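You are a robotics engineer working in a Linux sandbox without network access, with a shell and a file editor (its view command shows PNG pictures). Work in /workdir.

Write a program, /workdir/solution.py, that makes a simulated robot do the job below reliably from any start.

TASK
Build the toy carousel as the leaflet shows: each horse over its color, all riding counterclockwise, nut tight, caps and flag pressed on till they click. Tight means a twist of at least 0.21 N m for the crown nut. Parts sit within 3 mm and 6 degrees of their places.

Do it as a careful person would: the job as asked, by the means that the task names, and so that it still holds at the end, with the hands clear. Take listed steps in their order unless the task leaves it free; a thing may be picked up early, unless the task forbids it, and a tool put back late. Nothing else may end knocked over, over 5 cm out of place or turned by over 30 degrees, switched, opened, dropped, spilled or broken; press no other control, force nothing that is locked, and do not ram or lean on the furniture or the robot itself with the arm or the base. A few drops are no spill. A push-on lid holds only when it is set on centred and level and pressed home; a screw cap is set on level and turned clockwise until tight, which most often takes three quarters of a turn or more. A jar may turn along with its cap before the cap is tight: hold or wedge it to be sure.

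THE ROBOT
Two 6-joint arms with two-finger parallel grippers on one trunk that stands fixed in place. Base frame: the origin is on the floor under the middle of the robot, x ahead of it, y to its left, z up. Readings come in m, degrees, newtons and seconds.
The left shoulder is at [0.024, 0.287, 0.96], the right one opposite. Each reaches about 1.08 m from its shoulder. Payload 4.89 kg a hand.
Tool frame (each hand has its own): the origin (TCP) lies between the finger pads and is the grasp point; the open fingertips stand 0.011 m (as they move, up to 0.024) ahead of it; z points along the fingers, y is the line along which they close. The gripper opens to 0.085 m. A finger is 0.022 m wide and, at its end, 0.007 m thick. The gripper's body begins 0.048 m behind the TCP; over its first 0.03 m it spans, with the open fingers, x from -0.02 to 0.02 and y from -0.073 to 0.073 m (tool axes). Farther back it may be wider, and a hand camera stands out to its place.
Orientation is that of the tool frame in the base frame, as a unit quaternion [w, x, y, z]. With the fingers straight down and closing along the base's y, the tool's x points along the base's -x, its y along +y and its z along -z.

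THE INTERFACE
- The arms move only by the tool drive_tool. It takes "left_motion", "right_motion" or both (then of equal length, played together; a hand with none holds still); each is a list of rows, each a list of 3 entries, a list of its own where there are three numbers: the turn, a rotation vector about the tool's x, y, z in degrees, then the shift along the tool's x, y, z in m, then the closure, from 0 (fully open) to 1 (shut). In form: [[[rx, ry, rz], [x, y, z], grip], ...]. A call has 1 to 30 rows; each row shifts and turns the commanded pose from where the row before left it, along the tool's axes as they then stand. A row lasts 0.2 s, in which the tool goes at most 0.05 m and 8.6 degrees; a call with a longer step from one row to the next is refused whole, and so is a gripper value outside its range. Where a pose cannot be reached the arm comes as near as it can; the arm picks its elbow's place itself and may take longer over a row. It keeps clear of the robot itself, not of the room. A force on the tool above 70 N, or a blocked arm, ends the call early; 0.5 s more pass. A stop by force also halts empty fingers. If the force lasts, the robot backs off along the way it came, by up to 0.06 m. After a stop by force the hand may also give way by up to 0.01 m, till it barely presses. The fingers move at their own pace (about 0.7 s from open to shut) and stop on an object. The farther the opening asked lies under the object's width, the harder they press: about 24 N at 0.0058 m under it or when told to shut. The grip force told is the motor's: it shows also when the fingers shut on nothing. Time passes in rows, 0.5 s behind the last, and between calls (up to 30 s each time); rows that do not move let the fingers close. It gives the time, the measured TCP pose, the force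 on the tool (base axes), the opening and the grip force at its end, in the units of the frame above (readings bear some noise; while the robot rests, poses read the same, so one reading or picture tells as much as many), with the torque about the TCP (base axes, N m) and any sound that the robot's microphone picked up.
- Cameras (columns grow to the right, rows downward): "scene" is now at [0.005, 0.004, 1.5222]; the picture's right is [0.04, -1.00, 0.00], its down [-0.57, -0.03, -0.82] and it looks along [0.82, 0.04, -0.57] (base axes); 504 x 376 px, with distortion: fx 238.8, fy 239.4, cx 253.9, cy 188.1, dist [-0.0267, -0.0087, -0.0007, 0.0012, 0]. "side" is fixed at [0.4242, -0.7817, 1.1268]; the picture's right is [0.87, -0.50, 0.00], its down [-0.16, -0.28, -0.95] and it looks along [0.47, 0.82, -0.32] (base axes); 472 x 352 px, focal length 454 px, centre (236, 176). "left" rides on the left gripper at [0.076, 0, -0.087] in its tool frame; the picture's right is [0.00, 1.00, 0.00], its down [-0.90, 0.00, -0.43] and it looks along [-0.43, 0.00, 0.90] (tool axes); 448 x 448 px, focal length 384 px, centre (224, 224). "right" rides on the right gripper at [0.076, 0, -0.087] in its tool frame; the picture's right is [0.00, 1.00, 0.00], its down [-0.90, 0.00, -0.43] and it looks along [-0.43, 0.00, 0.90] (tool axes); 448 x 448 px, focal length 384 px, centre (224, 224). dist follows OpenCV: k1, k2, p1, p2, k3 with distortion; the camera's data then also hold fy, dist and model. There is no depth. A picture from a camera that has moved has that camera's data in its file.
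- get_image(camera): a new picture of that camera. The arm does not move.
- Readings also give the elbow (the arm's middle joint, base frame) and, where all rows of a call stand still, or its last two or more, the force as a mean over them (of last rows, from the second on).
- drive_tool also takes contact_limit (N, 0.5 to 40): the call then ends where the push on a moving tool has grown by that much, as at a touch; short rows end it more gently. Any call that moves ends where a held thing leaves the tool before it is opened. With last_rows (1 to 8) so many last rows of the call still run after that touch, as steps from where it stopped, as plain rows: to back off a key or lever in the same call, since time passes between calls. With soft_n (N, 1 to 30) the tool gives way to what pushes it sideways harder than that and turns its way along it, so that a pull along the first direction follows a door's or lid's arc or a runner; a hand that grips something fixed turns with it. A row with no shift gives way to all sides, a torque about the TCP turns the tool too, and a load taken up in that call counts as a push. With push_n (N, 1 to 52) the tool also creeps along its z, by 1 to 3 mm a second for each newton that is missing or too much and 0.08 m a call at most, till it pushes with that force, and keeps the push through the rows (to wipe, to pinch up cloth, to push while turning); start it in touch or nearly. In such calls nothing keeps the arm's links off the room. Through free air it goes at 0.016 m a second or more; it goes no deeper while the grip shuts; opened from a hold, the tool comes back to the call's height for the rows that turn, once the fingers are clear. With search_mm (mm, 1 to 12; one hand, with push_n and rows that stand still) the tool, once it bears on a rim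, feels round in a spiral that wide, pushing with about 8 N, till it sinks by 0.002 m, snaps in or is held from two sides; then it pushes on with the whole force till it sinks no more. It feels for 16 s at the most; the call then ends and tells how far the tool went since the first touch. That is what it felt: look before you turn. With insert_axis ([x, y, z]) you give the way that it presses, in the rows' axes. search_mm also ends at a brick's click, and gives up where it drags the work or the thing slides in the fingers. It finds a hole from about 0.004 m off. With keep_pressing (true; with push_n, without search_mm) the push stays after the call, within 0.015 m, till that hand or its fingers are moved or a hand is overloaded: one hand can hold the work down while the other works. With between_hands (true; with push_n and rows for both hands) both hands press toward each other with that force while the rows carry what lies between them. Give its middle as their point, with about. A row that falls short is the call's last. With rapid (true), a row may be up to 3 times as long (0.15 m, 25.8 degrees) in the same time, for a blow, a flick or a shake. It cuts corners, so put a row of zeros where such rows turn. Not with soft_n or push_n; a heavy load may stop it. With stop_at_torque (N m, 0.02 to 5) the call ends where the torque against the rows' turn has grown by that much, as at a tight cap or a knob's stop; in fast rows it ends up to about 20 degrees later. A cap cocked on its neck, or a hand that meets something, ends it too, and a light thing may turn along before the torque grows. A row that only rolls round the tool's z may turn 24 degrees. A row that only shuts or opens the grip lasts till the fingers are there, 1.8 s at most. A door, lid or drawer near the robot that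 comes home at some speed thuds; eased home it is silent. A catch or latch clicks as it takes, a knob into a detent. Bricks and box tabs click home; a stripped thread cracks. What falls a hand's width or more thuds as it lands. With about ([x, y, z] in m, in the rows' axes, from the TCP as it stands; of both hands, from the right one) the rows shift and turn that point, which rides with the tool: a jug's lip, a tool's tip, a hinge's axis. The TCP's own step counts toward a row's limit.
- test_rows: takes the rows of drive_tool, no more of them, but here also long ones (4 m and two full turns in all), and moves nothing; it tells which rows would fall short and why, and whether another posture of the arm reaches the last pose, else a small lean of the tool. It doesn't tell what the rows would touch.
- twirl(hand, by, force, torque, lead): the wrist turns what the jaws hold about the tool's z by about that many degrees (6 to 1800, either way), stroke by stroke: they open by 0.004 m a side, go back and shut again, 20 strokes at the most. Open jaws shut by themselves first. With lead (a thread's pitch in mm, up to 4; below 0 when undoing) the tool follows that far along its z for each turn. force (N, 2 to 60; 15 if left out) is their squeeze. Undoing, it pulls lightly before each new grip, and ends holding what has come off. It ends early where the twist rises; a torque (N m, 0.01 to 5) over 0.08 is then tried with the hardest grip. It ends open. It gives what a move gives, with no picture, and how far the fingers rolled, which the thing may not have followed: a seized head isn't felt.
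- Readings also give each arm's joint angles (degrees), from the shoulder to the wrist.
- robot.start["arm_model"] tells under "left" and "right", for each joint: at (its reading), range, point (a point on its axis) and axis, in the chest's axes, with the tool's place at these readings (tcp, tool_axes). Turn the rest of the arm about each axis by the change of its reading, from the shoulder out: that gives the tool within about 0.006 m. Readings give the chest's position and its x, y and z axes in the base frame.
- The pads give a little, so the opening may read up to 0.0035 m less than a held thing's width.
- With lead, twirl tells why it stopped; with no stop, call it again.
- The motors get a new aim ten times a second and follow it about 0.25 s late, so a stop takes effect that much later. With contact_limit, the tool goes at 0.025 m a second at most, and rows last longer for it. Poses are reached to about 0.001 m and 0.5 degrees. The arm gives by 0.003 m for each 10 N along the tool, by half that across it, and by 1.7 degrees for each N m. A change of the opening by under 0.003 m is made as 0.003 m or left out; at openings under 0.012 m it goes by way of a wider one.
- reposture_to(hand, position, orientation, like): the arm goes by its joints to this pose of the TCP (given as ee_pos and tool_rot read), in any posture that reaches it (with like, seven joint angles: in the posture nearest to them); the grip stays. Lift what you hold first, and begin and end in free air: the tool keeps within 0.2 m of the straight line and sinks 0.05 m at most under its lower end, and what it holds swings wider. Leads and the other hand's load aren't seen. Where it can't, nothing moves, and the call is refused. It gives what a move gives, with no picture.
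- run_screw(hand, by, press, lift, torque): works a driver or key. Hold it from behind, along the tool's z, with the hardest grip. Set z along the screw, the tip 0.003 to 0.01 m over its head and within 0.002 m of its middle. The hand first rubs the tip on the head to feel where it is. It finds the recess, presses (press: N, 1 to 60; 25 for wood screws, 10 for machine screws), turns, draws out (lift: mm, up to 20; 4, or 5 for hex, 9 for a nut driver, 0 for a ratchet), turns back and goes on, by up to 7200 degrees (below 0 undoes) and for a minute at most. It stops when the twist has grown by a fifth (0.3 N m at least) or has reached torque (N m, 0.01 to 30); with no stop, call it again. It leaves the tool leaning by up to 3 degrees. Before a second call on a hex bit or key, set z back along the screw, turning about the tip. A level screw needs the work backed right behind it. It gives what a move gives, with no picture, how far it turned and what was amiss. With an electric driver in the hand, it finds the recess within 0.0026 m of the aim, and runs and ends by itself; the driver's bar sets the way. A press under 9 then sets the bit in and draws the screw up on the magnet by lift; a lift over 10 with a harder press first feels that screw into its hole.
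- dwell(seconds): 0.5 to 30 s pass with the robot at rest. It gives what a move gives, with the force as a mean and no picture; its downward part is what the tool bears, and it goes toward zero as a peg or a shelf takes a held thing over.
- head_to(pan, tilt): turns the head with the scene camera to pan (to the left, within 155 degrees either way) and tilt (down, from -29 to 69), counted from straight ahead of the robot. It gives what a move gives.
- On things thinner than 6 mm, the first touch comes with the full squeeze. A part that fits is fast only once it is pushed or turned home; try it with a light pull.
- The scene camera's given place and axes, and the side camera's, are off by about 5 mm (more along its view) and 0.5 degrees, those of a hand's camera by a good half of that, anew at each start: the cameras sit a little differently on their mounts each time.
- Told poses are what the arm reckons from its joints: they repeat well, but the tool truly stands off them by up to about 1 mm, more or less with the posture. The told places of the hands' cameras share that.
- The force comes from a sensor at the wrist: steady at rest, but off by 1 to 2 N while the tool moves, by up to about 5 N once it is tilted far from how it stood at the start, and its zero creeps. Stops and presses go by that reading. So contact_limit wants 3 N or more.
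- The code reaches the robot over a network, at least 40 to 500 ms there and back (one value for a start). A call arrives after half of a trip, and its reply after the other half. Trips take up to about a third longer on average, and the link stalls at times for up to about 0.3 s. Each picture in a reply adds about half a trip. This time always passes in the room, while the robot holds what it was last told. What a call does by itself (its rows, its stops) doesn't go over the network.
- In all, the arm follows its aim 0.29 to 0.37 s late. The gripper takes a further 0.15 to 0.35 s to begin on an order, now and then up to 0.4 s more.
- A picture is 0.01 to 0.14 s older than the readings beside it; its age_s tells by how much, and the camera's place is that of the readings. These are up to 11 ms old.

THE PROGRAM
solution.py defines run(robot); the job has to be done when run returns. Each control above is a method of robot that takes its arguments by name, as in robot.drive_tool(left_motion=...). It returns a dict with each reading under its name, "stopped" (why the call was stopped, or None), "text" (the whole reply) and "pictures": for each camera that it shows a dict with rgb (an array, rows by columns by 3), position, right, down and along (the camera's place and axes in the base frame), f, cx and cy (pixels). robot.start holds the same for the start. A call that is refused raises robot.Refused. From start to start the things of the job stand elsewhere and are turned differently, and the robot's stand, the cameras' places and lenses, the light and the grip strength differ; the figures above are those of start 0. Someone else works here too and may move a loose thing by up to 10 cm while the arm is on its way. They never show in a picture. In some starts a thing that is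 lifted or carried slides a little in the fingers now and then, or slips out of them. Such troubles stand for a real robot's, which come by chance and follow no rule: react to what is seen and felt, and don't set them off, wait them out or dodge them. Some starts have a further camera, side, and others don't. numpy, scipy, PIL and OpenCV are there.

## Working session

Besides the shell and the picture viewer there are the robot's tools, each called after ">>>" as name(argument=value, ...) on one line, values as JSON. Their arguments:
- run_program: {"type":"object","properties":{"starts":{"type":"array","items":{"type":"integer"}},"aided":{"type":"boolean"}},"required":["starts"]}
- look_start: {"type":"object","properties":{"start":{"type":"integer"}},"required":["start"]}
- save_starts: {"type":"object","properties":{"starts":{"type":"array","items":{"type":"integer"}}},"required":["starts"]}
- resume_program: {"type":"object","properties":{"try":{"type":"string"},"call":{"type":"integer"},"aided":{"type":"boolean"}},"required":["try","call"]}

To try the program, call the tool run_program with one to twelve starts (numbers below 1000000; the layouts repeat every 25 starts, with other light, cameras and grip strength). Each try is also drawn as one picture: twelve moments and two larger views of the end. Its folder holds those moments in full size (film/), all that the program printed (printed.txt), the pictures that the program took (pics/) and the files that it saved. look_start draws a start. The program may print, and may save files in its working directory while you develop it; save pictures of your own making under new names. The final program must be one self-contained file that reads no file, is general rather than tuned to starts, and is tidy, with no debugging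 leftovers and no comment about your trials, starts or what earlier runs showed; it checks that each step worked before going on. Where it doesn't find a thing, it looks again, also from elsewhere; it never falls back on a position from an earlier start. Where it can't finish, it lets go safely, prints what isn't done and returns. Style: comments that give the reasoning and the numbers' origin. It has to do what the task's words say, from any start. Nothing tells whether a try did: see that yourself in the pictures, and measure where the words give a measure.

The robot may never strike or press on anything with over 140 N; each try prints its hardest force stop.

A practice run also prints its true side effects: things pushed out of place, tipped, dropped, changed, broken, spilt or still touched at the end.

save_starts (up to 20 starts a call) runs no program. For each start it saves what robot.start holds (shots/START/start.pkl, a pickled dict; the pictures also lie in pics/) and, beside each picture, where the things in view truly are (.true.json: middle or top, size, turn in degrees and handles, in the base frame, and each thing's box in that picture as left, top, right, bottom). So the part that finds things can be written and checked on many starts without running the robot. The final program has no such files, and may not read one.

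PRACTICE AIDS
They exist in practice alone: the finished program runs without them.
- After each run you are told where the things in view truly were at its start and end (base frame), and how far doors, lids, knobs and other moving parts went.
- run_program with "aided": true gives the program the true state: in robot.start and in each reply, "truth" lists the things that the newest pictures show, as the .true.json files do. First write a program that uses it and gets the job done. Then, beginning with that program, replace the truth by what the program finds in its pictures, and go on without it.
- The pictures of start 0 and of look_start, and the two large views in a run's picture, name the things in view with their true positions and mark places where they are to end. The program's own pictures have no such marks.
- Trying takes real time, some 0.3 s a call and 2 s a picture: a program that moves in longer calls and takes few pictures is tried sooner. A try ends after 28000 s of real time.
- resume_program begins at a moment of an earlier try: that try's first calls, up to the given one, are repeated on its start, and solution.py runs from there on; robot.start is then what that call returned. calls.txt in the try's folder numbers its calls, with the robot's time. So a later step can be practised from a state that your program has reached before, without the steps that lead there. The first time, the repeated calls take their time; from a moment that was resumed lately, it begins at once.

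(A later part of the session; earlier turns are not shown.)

```bash
cd /workdir; wc -l src/*.py; cat src/a_geom.py src/b_shapes.py
```

```text
   113 src/a_geom.py
   293 src/b_shapes.py
   211 src/c_arm.py
   409 src/d_sight.py
   412 src/e_plan.py
   329 src/f_look.py
   559 src/g_job.py
  2326 total
from collections import Counter
from functools import cached_property
from itertools import islice, product

import cv2
import numpy as np
from scipy.ndimage import gaussian_filter1d
from scipy.spatial.transform import Rotation

MM = 1e-3
UP = np.array([0.0, 0.0, 1.0])


# ---------------------------------------------------------------------------------------
# Poses are 4 x 4 matrices (or stacks of them), lengths metres, angles degrees.
# ---------------------------------------------------------------------------------------

def pose(turn=(0, 0, 0), place=(0, 0, 0)):
    """A pose from a rotation vector (or a stack of them) and a position."""
    turn, place = np.broadcast_arrays(np.asarray(turn, float), np.asarray(place, float))
    T = np.zeros(turn.shape[:-1] + (4, 4))
    R = Rotation.from_rotvec(np.radians(turn).reshape(-1, 3)).as_matrix()
    T[..., :3, :3] = R.reshape(turn.shape + (3,))
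    T[..., :3, 3] = place
    T[..., 3, 3] = 1
    return T


def shift(x=0.0, y=0.0, z=0.0):
    return pose(place=(x, y, z))


def spin(angle):
    return pose(np.multiply.outer(angle, UP))


def pitch(angle):
    return pose(np.multiply.outer(angle, (0, 1, 0)))


def moved(T, by):
    """The pose T, shifted in the base frame."""
    T = T.copy()
    T[..., :3, 3] += by
    return T


def inv(T):
    return np.linalg.inv(T)


def put(T, points):
    """Points (n x 3) of a body, where the pose (or each of the poses) T puts them."""
    return points @ np.swapaxes(T[..., :3, :3], -1, -2) + T[..., None, :3, 3]


def turn_of(T):
    return Rotation.from_matrix(T[..., :3, :3]).as_rotvec(degrees=True)


def norm(v):
    return np.linalg.norm(v, axis=-1)


def unit(v):
    return v / np.maximum(norm(v)[..., None], 1e-12)


def wrap(angle):
    return (angle + 180) % 360 - 180


def bearing(v):
    return np.degrees(np.arctan2(v[..., 1], v[..., 0]))


def lean(T):
    """The angle between a body's z axis and the vertical."""
    return np.degrees(np.arccos(np.clip(T[..., 2, 2], -1, 1)))


def is_upright(T):
    """A part that leans by more than 8 degrees has fallen."""
    return lean(T) < 8


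def stood_up(T, up=UP):
    """The nearest pose to T in which the body's direction up points upward."""
    now = T[:3, :3] @ unit(up)
    axis = unit(np.cross(now, UP)) if now[2] > -0.9999 else T[:3, 0]
    return pose(axis * np.degrees(np.arccos(np.clip(now[2], -1, 1))), T[:3, 3]) @ moved(T, -T[:3, 3])


def grid(low, high, step):
    return np.stack(np.meshgrid(*(np.arange(a, b, step) for a, b in zip(low, high))), -1)


def chain(a, b, radius, count):
    """Balls (x, y, z, radius) in a row from a to b."""
    return np.c_[np.linspace(a, b, count), np.full(count, radius)]


# The tool with its fingers straight down, closing along the base's y.
DOWN = pitch(180)


def tool_at(place, heading=0.0, tilt=0.0):
    """The tool at a place; its fingers swing by tilt from straight down toward heading."""
    return moved(spin(heading) @ pitch(-np.asarray(tilt)) @ DOWN, place)


class Trouble(Exception):
    """A step did not work; the caller looks again and tries anew."""


# ---------------------------------------------------------------------------------------
# The kit. All figures here are millimetres, measured on the parts with the hand cameras.
# A part's frame has its origin under the middle of its bore and z up along the bore.
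# ---------------------------------------------------------------------------------------

class Turned:
    """A solid of revolution. Each (r, z, colour) starts a stretch of its outline, which
    runs outward along the bottom, up the side and inward along the top."""

    def __init__(self, outline, at=(0, 0, 0)):
        self.rz = np.array([p[:2] for p in outline], float) * MM
        self.colours = [p[2] for p in outline[:-1]]
        self.at = np.array(at, float) * MM

    def hits(self, eye, rays):
        """For each ray from eye: how far it goes to each stretch (inf where it misses)."""
        eye = eye - self.at
        (r0, z0), (dr, dz) = self.rz[:-1].T, np.diff(self.rz, axis=0).T
        flat, climb = rays[:, :2], rays[:, 2:]
        a, b, c = (flat ** 2).sum(1)[:, None], (flat @ eye[:2])[:, None], eye[:2] @ eye[:2]
        # On a cone's face, dz * radius equals u + v * distance: a quadratic.
        u, v = r0 * dz + dr * (eye[2] - z0), dr * climb
        root = dz ** 2 * (b * b - a * c) + a * u * u - 2 * b * u * v + c * v * v
        far = np.full(root.shape, np.inf)
        with np.errstate(all='ignore'):
            for sign in (1, -1):
                t = (u * v - dz ** 2 * b + sign * dz * np.sqrt(root)) / (dz ** 2 * a - v * v)
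                r, z = np.sqrt(a * t * t + 2 * b * t + c) - r0, eye[2] + t * climb - z0
                along = (r * dr + z * dz) / (dr ** 2 + dz ** 2)
                on = (t > 0) & (along >= 0) & (along <= 1) & (abs(r * dz - z * dr) < 1e-9)
                far = np.where(on & (t < far), t, far)
        return far

    def edges(self, eye, spacing):
        """Points on the lines that may show as edges from eye, with their directions."""
        eye = eye - self.at
        step = np.diff(self.rz, axis=0)
        out = unit(step[:, ::-1] * (1, -1))
        reach, toward = norm(eye[:2]), np.arctan2(eye[1], eye[0])
        points, directions = [], []
        for i, (r, z) in enumerate(self.rz):
            if r == 0:
                continue
            count = int(np.clip(2 * np.pi * r / spacing, 12, 120))
            a = np.arange(count) * 2 * np.pi / count
            sides = [k for k in (i - 1, i) if 0 <= k < len(step)]
            faces = [out[k, 0] * (reach * np.cos(a - toward) - r) + out[k, 1] * (eye[2] - z) > 0
                     for k in sides]
            plain = len(sides) == 2 and self.colours[i - 1] == self.colours[i]
            a = a[faces[0] ^ faces[1] if plain else faces[0] | faces[-1]]
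            points.append(np.c_[r * np.cos(a), r * np.sin(a), z + 0 * a])
            directions.append(np.c_[-np.sin(a), np.cos(a), 0 * a])
        for (r, z), (dr, dz), (nr, nz) in zip(self.rz, step, out):
            cosine = (r * nr - nz * (eye[2] - z)) / (nr * reach) if nr > 0.01 else 2
            if abs(cosine) < 1:
                count = int(np.hypot(dr, dz) / spacing) + 1
                s = (np.arange(count)[:, None] + 0.5) / count
                for a in (toward + np.arccos(cosine), toward - np.arccos(cosine)):
                    way = np.array([dr * np.cos(a), dr * np.sin(a), dz])
                    points.append((r * np.cos(a), r * np.sin(a), z) + s * way)
                    directions.append(unit(way) + 0 * s)
        return np.vstack(points) + self.at, np.vstack(directions)

    def corners(self):
        a = np.radians(np.arange(0, 360, 22.5))
        return np.vstack([np.c_[r * np.cos(a), r * np.sin(a), z + 0 * a]
                          for r, z in self.rz if r > 0]) + self.at


class Plate:
    """An outline in x and z, drawn out between two values of y."""

    def __init__(self, outline, y, colour):
        self.xz = np.array(outline, float) * MM
        self.y = np.array(y, float) * MM
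        self.colours = [colour]

    def hits(self, eye, rays):
        start, step = self.xz - eye[::2], np.roll(self.xz, -1, 0) - self.xz
        x, y, z = rays.T[:, :, None]
        with np.errstate(all='ignore'):
            # Seen along y, a ray crosses the outline at t. Between the two faces it is
            # inside after an odd number of crossings (counted from its far end).
            across = x * step[:, 1] - z * step[:, 0]
            t = (start[:, 0] * step[:, 1] - start[:, 1] * step[:, 0]) / across
            along = (start[:, 0] * z - start[:, 1] * x) / across
            first, last = np.sort((self.y - eye[1]) / y, axis=1).T[:, :, None]
            first = np.maximum(first, 0)
            crossed = (along >= 0) & (along < 1) & (t > first)
            far = np.where(crossed, t, np.inf).min(1, keepdims=True)
            far = np.where(crossed.sum(1, keepdims=True) % 2, first, far)
        return np.where(far < last, far, np.inf)

    def edges(self, eye, spacing):
        front, back = self.corners().reshape(2, -1, 3)
        starts = np.vstack([front, back, front])
        steps = np.vstack([np.roll(front, -1, 0), np.roll(back, -1, 0), back]) - starts
        counts = (norm(steps) / spacing).astype(int) + 1
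        line = np.repeat(np.arange(len(steps)), counts)
        s = np.concatenate([(np.arange(n) + 0.5) / n for n in counts])
        return starts[line] + s[:, None] * steps[line], unit(steps)[line]

    def corners(self):
        return np.vstack([np.insert(self.xz, 1, y, axis=1) for y in self.y])


def box(x, y, z, colour):
    return Plate([(x[0], z[0]), (x[1], z[0]), (x[1], z[1]), (x[0], z[1])], y, colour)


class Shape:
    """Solids for the cameras, and balls that cover them for keeping clear. The heart is the
    height of the patch of colour that it is found by, if that isn't at its middle."""

    def __init__(self, solids, balls=None, is_round=False, heart=None):
        self.solids, self.is_round = solids, is_round
        self.balls = None if balls is None else np.vstack(balls) * MM
        self.corners = np.vstack([s.corners() for s in solids])
        self.middle = (self.corners.min(0) + self.corners.max(0)) / 2
        self.heart = self.middle if heart is None else heart * MM * UP
        self.radius = norm(self.corners - self.middle).max() * 1.03
        self.height = self.corners[:, 2].max()
        self.colours = [c for s in solids for c in s.colours]


def ring_of_balls(r, z, radius, count):
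    a = np.arange(count) * 2 * np.pi / count
    return np.c_[r * np.cos(a), r * np.sin(a), z + 0 * a, radius + 0 * a]


# The discs in their order round the deck, counterclockwise from the deck's -y.
COLOURS = ('pink', 'blue', 'yellow', 'green', 'white')
SEATS = {c: spin(72 * k - 90) @ shift(72 * MM) for k, c in enumerate(COLOURS)}
RACK_HOLES = [shift(48 * MM * k, 0, 5 * MM) for k in range(-2, 3)]
DECK_TOP = 30 * MM
ROD_OUTLINE = [(3.75, 189, 'gold'), (2.9, 189, 'gold'), (2.9, 204, 'gold'), (2.1, 206, 'gold'),
               (0, 206, None)]

# The leaflet's steps in their order. For each kind of part: the height of its seat, how far
# above the seat it first meets its pin or hole, and how far above it stops when it is only
# set on (caps and flag are then pressed home, the nut is screwed down).
STEPS = {
    'column': (30, 176, 0),
    'pole': (10, 20, 0),
    'horse': (44, 54.5, 0),
    'cap': (109, 9.5, 2),
    'canopy': (124, 71, 0),
    'nut': (179.4, 26.6, 7.5),
    'flag': (196.3, 9.7, 2),
}


def seat_of(kind, disc):
    """A part's place in the deck's frame, over a disc or (None) on the rod. A quarter turn
    from the outward direction makes a horse ride counterclockwise."""
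    return shift(z=STEPS[kind][0] * MM) @ (SEATS[disc] @ spin(90) if disc else shift())


DECK = Shape(
    [Turned([(105.6, 0, 'red'), (105.6, 8, 'red'), (103.6, 10, 'red'), (100, 10, 'wood'),
             (100, 28.3, 'wood'), (98.2, 30, 'wood'), (3.75, 30, 'gold'), *ROD_OUTLINE])]
    + [Turned([(18.9, 0, c), (4.05, 0, 'dark'), (0, 0, None)], SEATS[c][:3, 3] / MM + 30.2 * UP)
       for c in COLOURS],
    [ring_of_balls(90, 16, 16, 24)], is_round=True, heart=28)
ROD_END = Shape([Turned([(3.75, 165, 'gold'), *ROD_OUTLINE])], is_round=True)
RACK = Shape(
    [box((-115, 115), (-22, 22), (0, 23.8), 'wood')]
    + [Turned([(4.85, 0, 'dark'), (0, 0, None)], (48 * k, 0, 23.9)) for k in range(-2, 3)],
    [chain((-104, y, 12), (104, y, 12), 12, 15) for y in (-11, 11)])
COLUMN = Shape(
    [Turned([(0, 0, 'dark'), (4.4, 0, 'cream'), (18.3, 0, 'cream'), (19.1, 0.8, 'cream'),
             (19.1, 8, 'red'), (19.1, 17, 'cream'), (19.1, 48, 'red'), (19.1, 57, 'cream'),
             (19.1, 88, 'red'), (19.1, 97, 'cream'), (19.1, 104.2, 'cream'),
             (18.3, 105, 'cream'), (4.4, 105, 'dark'), (0, 105, None)])],
    [chain((0, 0, 19), (0, 0, 86), 19, 6)], is_round=True)
POLE = Shape(
    [Turned([(0, 0, 'gold'), (3.8, 0, 'gold'), (3.8, 41, 'gold'), (7.15, 41, 'gold'),
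             (7.15, 53.2, 'gold'), (3.8, 53.2, 'gold'), (3.8, 104.4, 'gold'),
             (2.5, 108.5, 'gold'), (0, 108.5, None)])],
    [chain((0, 0, 4), (0, 0, 105), 4, 18), chain((0, 0, 45), (0, 0, 49), 7.2, 2)],
    is_round=True)
CAP = Shape(
    [Turned([(0, 0, 'dark'), (4, 0, 'red'), (8.6, 0, 'red'), (8.85, 12, 'red'),
             (8.35, 13.8, 'red'), (6.4, 15.7, 'red'), (3.75, 16.5, 'red'), (0, 16.5, None)])],
    [[(0, 0, 8.3, 8.9)]], is_round=True)
CANOPY = Shape(
    [Turned([(104.4, 0, 'stripes'), (104.4, 13.4, 'stripes'), (60, 25.6, 'stripes'),
             (14.85, 41.4, 'blue'), (14.85, 55.4, 'blue'), (4.4, 55.4, 'dark'), (0, 55.4, None)])],
    [ring_of_balls(97, 8, 8, 40), ring_of_balls(60, 14, 12, 16), [(0, 0, 41, 15)]],
    is_round=True, heart=50)
NUT = Shape(
    [Turned([(0, 0, 'dark'), (4.05, 0, 'gold'), (10, 0, 'gold'), (10, 2.5, 'gold'),
             (13.5, 2.5, 'gold'), (13.5, 12.6, 'gold'), (4.05, 12.6, 'dark'), (0, 12.6, None)])],
    [ring_of_balls(7.5, 6.3, 6.3, 8)], is_round=True)
FLAG = Shape(
    [Turned([(0, 0, 'dark'), (3.1, 0, 'blue'), (9.5, 0, 'blue'), (9.5, 12.7, 'blue'),
             (8.3, 14.8, 'blue'), (5.3, 16.6, 'blue'), (1.05, 16.6, 'gold'),
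             (1.05, 43.3, 'gold'), (0, 43.3, None)]),
     Plate([(0.5, 27.3), (25.8, 34.8), (0.5, 41.7)], (-0.4, 0.4), 'gold')],
    [[(0, 0, 8.5, 9.5)], chain((0, 0, 20), (0, 0, 42), 2, 7), chain((4, 0, 31), (24, 0, 35), 2, 5),
     chain((4, 0, 39), (18, 0, 36), 2, 4)], heart=9)


def horse_shape(colour):
    """The horse looks along its x axis."""
    body = [(-28.6, 0), (-20.2, 0), (-16.9, 12), (-10.9, 20), (11.3, 20), (16.3, 11.8), (18.5, 0),
            (26.8, 0), (24.8, 15.3), (26.7, 32.3), (24.5, 43.3), (26.4, 45.2), (34.8, 42.5),
            (37.1, 46.3), (37.5, 48.8), (25.1, 59.6), (22.2, 65.3), (19.2, 59.3), (13.1, 53.1),
            (8.4, 39.3), (-17.9, 39.3), (-20.7, 38.4), (-26.2, 32.4), (-24.4, 15.7)]
    tail = [(-24.1, 35.6), (-31, 36.1), (-33.7, 34.3), (-36.5, 26.4), (-33.8, 15), (-29.7, 28.5)]
    mane = [(8.6, 41.3), (6.8, 43.4), (10, 54.2), (15.2, 60.8), (19.6, 60.7), (12.8, 53.4)]
    return Shape(
        [Plate(body, (-7.85, 7.85), colour), Plate(tail, (-3.45, 3.45), 'brown'),
         Plate(mane, (-3.45, 3.45), 'brown'), box((-9.9, 8.1), (-8, 8), (26.5, 38.8), 'gold'),
         Turned([(4.7, 0, 'dark'), (0, 0, None)], (0, 0, 39.4))],
        [chain((-28, 0, 30), (20, 0, 32), 8, 7), chain((16, 0, 50), (22, 0, 60), 8, 2),
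         [(31, 0, 49, 8)], chain((-23, 0, 8), (-19, 0, 19), 8, 2),
         chain((22, 0, 8), (19, 0, 19), 8, 2)])


class Part:
    """One thing on the table, with what is known of it."""

    def __init__(self, kind, shape, colour, name=None):
        self.kind, self.shape, self.colour, self.name = kind, shape, colour, name or kind
        self.pose = None        # where it was last seen
        self.lost = True        # it isn't there, or hasn't been seen yet
        self.fallen = False     # it may lie in any way
        self.on = None          # the rack or the deck, if that carries it
        self.disc = None        # the colour that it stands over, or is on its way to
        self.fast = False       # it has clicked, or is tight
        self.clicks = 0         # how many clicks had been heard before it was put on
        self.tries = 0          # how often it was taken anew, or else pressed or turned
        self.stops = 0          # how often it was set down on the table
        self.nudges = 0         # how often it was pushed free, or set right

    def middle(self):
        return put(self.pose, self.shape.middle[None])[0]

    def posts(self, T=None):
        """Upright cylinders (x, y, top, radius), standing on the table, that cover it."""
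        T = self.pose if T is None else T
        if self.shape.is_round and is_upright(T):
            rz = self.shape.solids[0].rz
            rz = np.vstack([np.linspace(a, b, 2 + int(min(abs(b - a)) / (2 * MM)))
                            for a, b in zip(rz, rz[1:])])
            rz = np.unique(rz, axis=0)
            rz = rz[(rz[:, None] <= rz).all(2).sum(1) == 1]
            return np.c_[put(T, rz[:, 1:] * UP), rz[:, 0]]
        balls = self.shape.balls
        return np.c_[put(T, balls[:, :3]) + balls[:, 3:] * UP, balls[:, 3]]


def make_kit():
    """All parts, the big ones first: once found, they aren't mistaken for smaller ones."""
    return ([Part('deck', DECK, 'wood'), Part('canopy', CANOPY, 'blue'), Part('rack', RACK, 'wood'),
             Part('column', COLUMN, 'cream')]
            + [Part('horse', horse_shape(c), c, c + ' horse') for c in COLOURS]
            + [Part('pole', POLE, 'gold') for _ in COLOURS]
            + [Part('flag', FLAG, 'blue'), Part('nut', NUT, 'gold')]
            + [Part('cap', CAP, 'red') for _ in COLOURS])


def trace(start, rays, bodies):
    """The colour that each ray meets first on the bodies, given as (shape, pose), and how far
    it goes till then."""
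    colour, distance = np.full(len(rays), '', 'U8'), np.full(len(rays), np.inf)
    for shape, T in bodies:
        eye, local = (start - T[:3, 3]) @ T[:3, :3], rays @ T[:3, :3]
        to_middle = shape.middle - eye
        near = np.flatnonzero(to_middle @ to_middle - (local @ to_middle) ** 2 < shape.radius ** 2)
        if len(near):
            far = np.hstack([solid.hits(eye, local[near]) for solid in shape.solids])
            nearer = far.min(1) < distance[near]
            near, far = near[nearer], far[nearer]
            distance[near], colour[near] = far.min(1), np.array(shape.colours)[far.argmin(1)]
    return colour, distance


def clearance(centres, radii, posts):
    """The least gap between a set of balls (... x n x 3) and the posts. As the posts reach
    down to the table, what is clear in one pose is also clear anywhere straight above it."""
    gap = np.full(centres.shape[:-1], 0.1)
    for x, y, top, radius in posts:
        above = centres[..., 2] - top
        near = above < radii + 0.03
        aside = np.hypot(centres[..., 0][near] - x, centres[..., 1][near] - y) - radius
        above = above[near]
        away = np.where(above > 0, np.hypot(np.maximum(aside, 0), above), aside)
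        gap[near] = np.minimum(gap[near], away)
    return (gap - radii).min(-1)
```

```bash
cd /workdir; cat src/c_arm.py
```

```text
# ---------------------------------------------------------------------------------------
# The arms.
# ---------------------------------------------------------------------------------------

WIDE_OPEN = 85 * MM
ROW_SHIFT, ROW_TURN = 0.045, 8.0    # a little under what one row of drive_tool may do
CAMERA_PLACE, CAMERA_AXIS = np.array([76, 0, -87]) * MM, np.array([-0.43, 0, 0.903])
GIVE = np.array([0.15, 0.15, 0.3]) * MM     # for each newton, along the tool's axes


def fingertip(opening):
    """How far the tips stand ahead of the TCP: the pads swing on links 57.2 mm long, and
    the tips go from 11 mm (open) to 24 mm (shut)."""
    return np.sqrt((57.2 * MM) ** 2 - (opening / 2 - 4.7 * MM) ** 2) - 33 * MM + max(
        0.0, opening - 34 * MM) * 0.02 - 0.2 * MM


def hand_balls(opening):
    """Balls that cover fingers, links, body and camera (tool frame; measured in pictures
    that one hand took of the other). The pads are 22 x 37.5 x 7.5 mm."""
    h, t = opening / 2 / MM, fingertip(opening) / MM
    heel, knuckle = (h + 20, t - 49), (52 + min(h, 20) * 0.35, -62 - h * 0.6)
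    finger = np.vstack(
        [chain((x, h + 3.75, t - 3.75), (x, h + 3.75, t - 34), 3.75, 5) for x in (-7.5, 0, 7.5)]
        + [chain((0, h + 7, t - 13), (0, h + 7, t - 33), 7, 3)]
        + [chain((x, h + 12, t - 40), (x, *heel), 7.5, 2) for x in (-6, 6)]
        + [chain((x, *heel), (x, *knuckle), 8, 4)[1:] for x in (-6, 6)]
        + [chain((x, h + 8, t - 44), (x, 12.7, -77), 6.5, 5) for x in (-13, 13)]
        + [[(0, 10, -66, 18), (0, 24, -82, 21)]])
    body = [chain((0, 0, -110), (0, 0, -260), 40, 6),
            [(-38, 0, -102, 23), (81, 0, -100, 21), (55, 0, -114, 16)]]
    return np.vstack([finger, finger * (1, -1, 1, 1), *body]) * MM


def finger_shape(opening):
    """What the fingers hide from their own camera, a little oversize except at the pads."""
    h, t = opening / 2 / MM, fingertip(opening) / MM
    solids = []
    for s in (-1, 1):
        solids.append(box((-11, 11), sorted((s * h, s * (h + 9))), (t - 39, t + 0.5), 'finger'))
        for x, inner, outer, front, back in (
                (9, h + 5, h + 16, t - 5, t - 36), (14, h + 4, h + 30, t - 33, t - 60),
                (21, h + 0.5, h + 16, t - 36, t - 60), (15, h + 4, h / 2 + 48, t - 47, t - 80),
                (21, min(h, 6), 76, -48, -70)):
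            solids.append(box((-x, x), sorted((s * inner, s * outer)), (back, front), 'finger'))
    return Shape(solids)


class Arm:
    """One arm: its kinematics, and its motions as lists of tool poses."""

    def __init__(self, robot, name):
        self.robot, self.name, self.reading = robot, name, robot.start
        self.side = 1 if name == 'right' else -1
        model = robot.start['arm_model'][name]
        joint, axis = np.array(model['point']), np.array(model['axis'])
        self.base = joint[0] + robot.start['chest position']
        self.limits = np.delete(model['range'], 2, axis=0)
        link = np.diff(np.vstack([joint, model['tcp']]), axis=0)
        self.upper, self.fore = norm(np.cross(link[2:4], axis[1]))
        self.offset = abs((joint[5] - joint[0]) @ axis[1])
        self.wrist = abs(link[5] @ axis[5])
        self.hand = norm(np.cross(link[5] + link[6], axis[5]))
        self.aim = self.measured()    # rows count from the commanded pose, so it is kept here
        self.opening = min(self.read('gripper_width'), WIDE_OPEN)
        self.load = None              # the part in the fingers,
        self.grasp = None             # its pose in the tool frame,
        self.taken = None             # that pose as it was when the fingers shut,
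        self.width = None             # and the opening that it keeps them at
        self.origin = None            # where that part was taken, and from what
        self.idle_force = np.zeros(3)     # what the wrist read when the hand was last free
        self.clicks = 0
        self.eye = Eye()

    def read(self, what):
        return np.array(self.reading[f'{self.name}_{what}'])

    def measured(self):
        turn = Rotation.from_quat(np.roll(self.read('tool_rot'), -1))
        return pose(turn.as_rotvec(degrees=True), self.read('ee_pos'))

    def height(self, T):
        """How far the held part is above the pose T."""
        return (self.measured() @ self.grasp)[2, 3] - T[2, 3]

    def joints(self, T):
        """The six joint angles for tool poses, elbow up; the elbow's is nan out of reach."""
        x, z = T[..., :3, 0], T[..., :3, 2]
        wrist = T[..., :3, 3] - self.hand * z - self.base
        with np.errstate(invalid='ignore'):
            swing = (np.arctan2(wrist[..., 1], wrist[..., 0])
                     - self.side * np.arcsin(self.offset / norm(wrist[..., :2])))
            ahead = np.stack([np.cos(swing), np.sin(swing), 0 * swing], -1)
            across = np.cross(UP, ahead)
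            link = unit(np.cross(z, across))
            end = wrist - self.wrist * link
            u, v = (end * ahead).sum(-1), end[..., 2]
            elbow = np.arccos((u * u + v * v - self.upper ** 2 - self.fore ** 2)
                              / (2 * self.upper * self.fore))
        shoulder = np.arctan2(u, v) - np.arctan2(self.fore * np.sin(elbow),
                                                 self.upper + self.fore * np.cos(elbow))
        nod = shoulder + elbow + np.arctan2(link[..., 2], (link * ahead).sum(-1))
        sway = np.pi / 2 - self.side * np.arcsin(np.clip((z * across).sum(-1), -1, 1))
        roll = np.arctan2((np.cross(x, link) * z).sum(-1), -(link * x).sum(-1))
        return np.degrees(np.stack(
            [self.side * swing, shoulder, elbow, nod, sway, self.side * roll], -1))

    def posture(self, joints):
        """The tool poses for joint angles, and the middles of balls along the outer arm."""
        swing, shoulder, elbow, nod, sway, roll = np.moveaxis(np.radians(joints), -1, 0)[..., None]
        ahead = np.cos(swing) * (1, 0, 0) + np.sin(swing) * (0, self.side, 0)
        across = np.cross(UP, ahead)
        fore = np.sin(shoulder + elbow) * ahead + np.cos(shoulder + elbow) * UP
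        end = self.base + self.upper * (np.sin(shoulder) * ahead + np.cos(shoulder) * UP)
        end = end + self.fore * fore
        link = np.cos(nod - shoulder - elbow) * ahead + np.sin(nod - shoulder - elbow) * UP
        z = np.sin(sway) * np.cross(across, link) + self.side * np.cos(sway) * across
        x = -np.cos(roll) * link - self.side * np.sin(roll) * np.cross(z, link)
        knee = end + self.side * self.offset * across
        wrist = knee + self.wrist * link
        T = pose(place=wrist + self.hand * z)
        T[..., :3, :3] = np.stack([x, np.cross(z, x), z], -1)
        return T, np.stack([end - 0.16 * fore, end - 0.08 * fore, end, (end + knee) / 2, knee,
                            (knee + wrist) / 2, wrist], -2)

    def reaches(self, joints):
        """Within the ranges, the elbow not straight, the wrist away from its singular pose."""
        inside = (joints > self.limits[:, 0] + 4) & (joints < self.limits[:, 1] - 4)
        return inside.all(-1) & (joints[..., 2] > 9) & (abs(joints[..., 4] - 90) < 65)

    def listen(self, reply):
        sounds = ' '.join(line for line in reply['text'].split('\n') if 'heard' in line)
        self.clicks += 'snap' in sounds or 'click' in sounds
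        return reply

    def note(self, reading):
        self.reading = self.listen(reading)
        return reading['stopped']

    def holds(self):
        return (self.read('gripper_width') > self.width - 4 * MM
                and 'left the tool' not in (self.reading['stopped'] or ''))

    def play(self, poses=(), rest=2, touch=None):
        """Drive through the poses, then rest: the arm follows about 0.35 s late. With touch
        (N) it stops at a contact of that force, and tells whether it did."""
        closure = float(np.clip(1 - self.opening / WIDE_OPEN, 0, 1))
        poses = [self.aim, *poses]
        poses = np.array(poses + [poses[-1]] * rest)
        steps = inv(poses[:-1]) @ poses[1:]
        rows = [[turn.tolist(), step[:3, 3].tolist(), closure]
                for turn, step in zip(turn_of(steps), steps)]
        for chunk in np.array_split(np.arange(len(rows)), -(-len(rows) // 30)):
            stop = self.note(self.robot.drive_tool(
                **{self.name + '_motion': [rows[i] for i in chunk]},
                **({'contact_limit': touch} if touch else {})))
            self.aim = poses[chunk[-1] + 1]
            if self.load and not self.holds():
                stop = f'the {self.load.name} slipped out of the fingers'
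            elif stop and 'as much as was asked' in stop:
                # The commanded pose stays on its line, as far along as the tool got.
                ahead = self.read('ee_pos') - poses[:, :3, 3]
                row, way = norm(ahead).argmin(), unit(ahead[0] - ahead[-1])
                self.aim = moved(poses[row], way * (ahead[row] @ way))
                return True
            if stop or 'out of reach' in self.reading['text']:
                self.aim = self.measured()
                raise Trouble(stop or 'a pose was out of reach')
        return False

    def feel_for_hole(self):
        """The robot's own spiral search, straight down; the grip stays shut."""
        self.note(self.robot.drive_tool(
            **{self.name + '_motion': [[[0, 0, 0], [0, 0, 0], 1]] * 3},
            push_n=10, search_mm=5, insert_axis=(-self.aim[2, :3]).tolist()))
        self.aim = self.measured()
        if not self.holds():
            raise Trouble(f'the {self.load.name} slipped out of the fingers')

    def nudge(self, by, step=ROW_SHIFT, touch=None):
        return self.play(self.line(moved(self.aim, by), step), touch=touch)

    def line(self, goal, step=ROW_SHIFT, start=None):
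        """Poses on the straight way to goal."""
        start = self.aim if start is None else start
        turn, way = turn_of(inv(start) @ goal), goal[:3, 3] - start[:3, 3]
        count = int(max(norm(way) / step, norm(turn) / ROW_TURN)) + 1
        s = np.arange(1, count + 1)[:, None] / count
        return list(moved(start @ pose(s * turn), s * way))

    def sweep(self, first, last):
        """Joint angles on the straight way between two postures, a row apart. Going by the
        joints keeps the way within reach and never winds the wrist past its stops."""
        T = self.posture(np.linspace(first, last, 21))[0]
        steps = inv(T[:-1]) @ T[1:]
        pace = max(norm(steps[:, :3, 3]).max() / ROW_SHIFT, norm(turn_of(steps)).max() / ROW_TURN)
        return np.linspace(first, last, int(20 * pace) + 2)[1:]

    def through(self, postures, start):
        """Poses that lead from start through the postures."""
        poses = [start]
        for joints in postures:
            poses += self.line(self.posture(joints)[0], start=poses[-1])
        return poses[1:]

    def set_opening(self, opening):
        """A row that only moves the fingers lasts till they are there."""
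        self.opening = opening
        self.play(rest=1)
```

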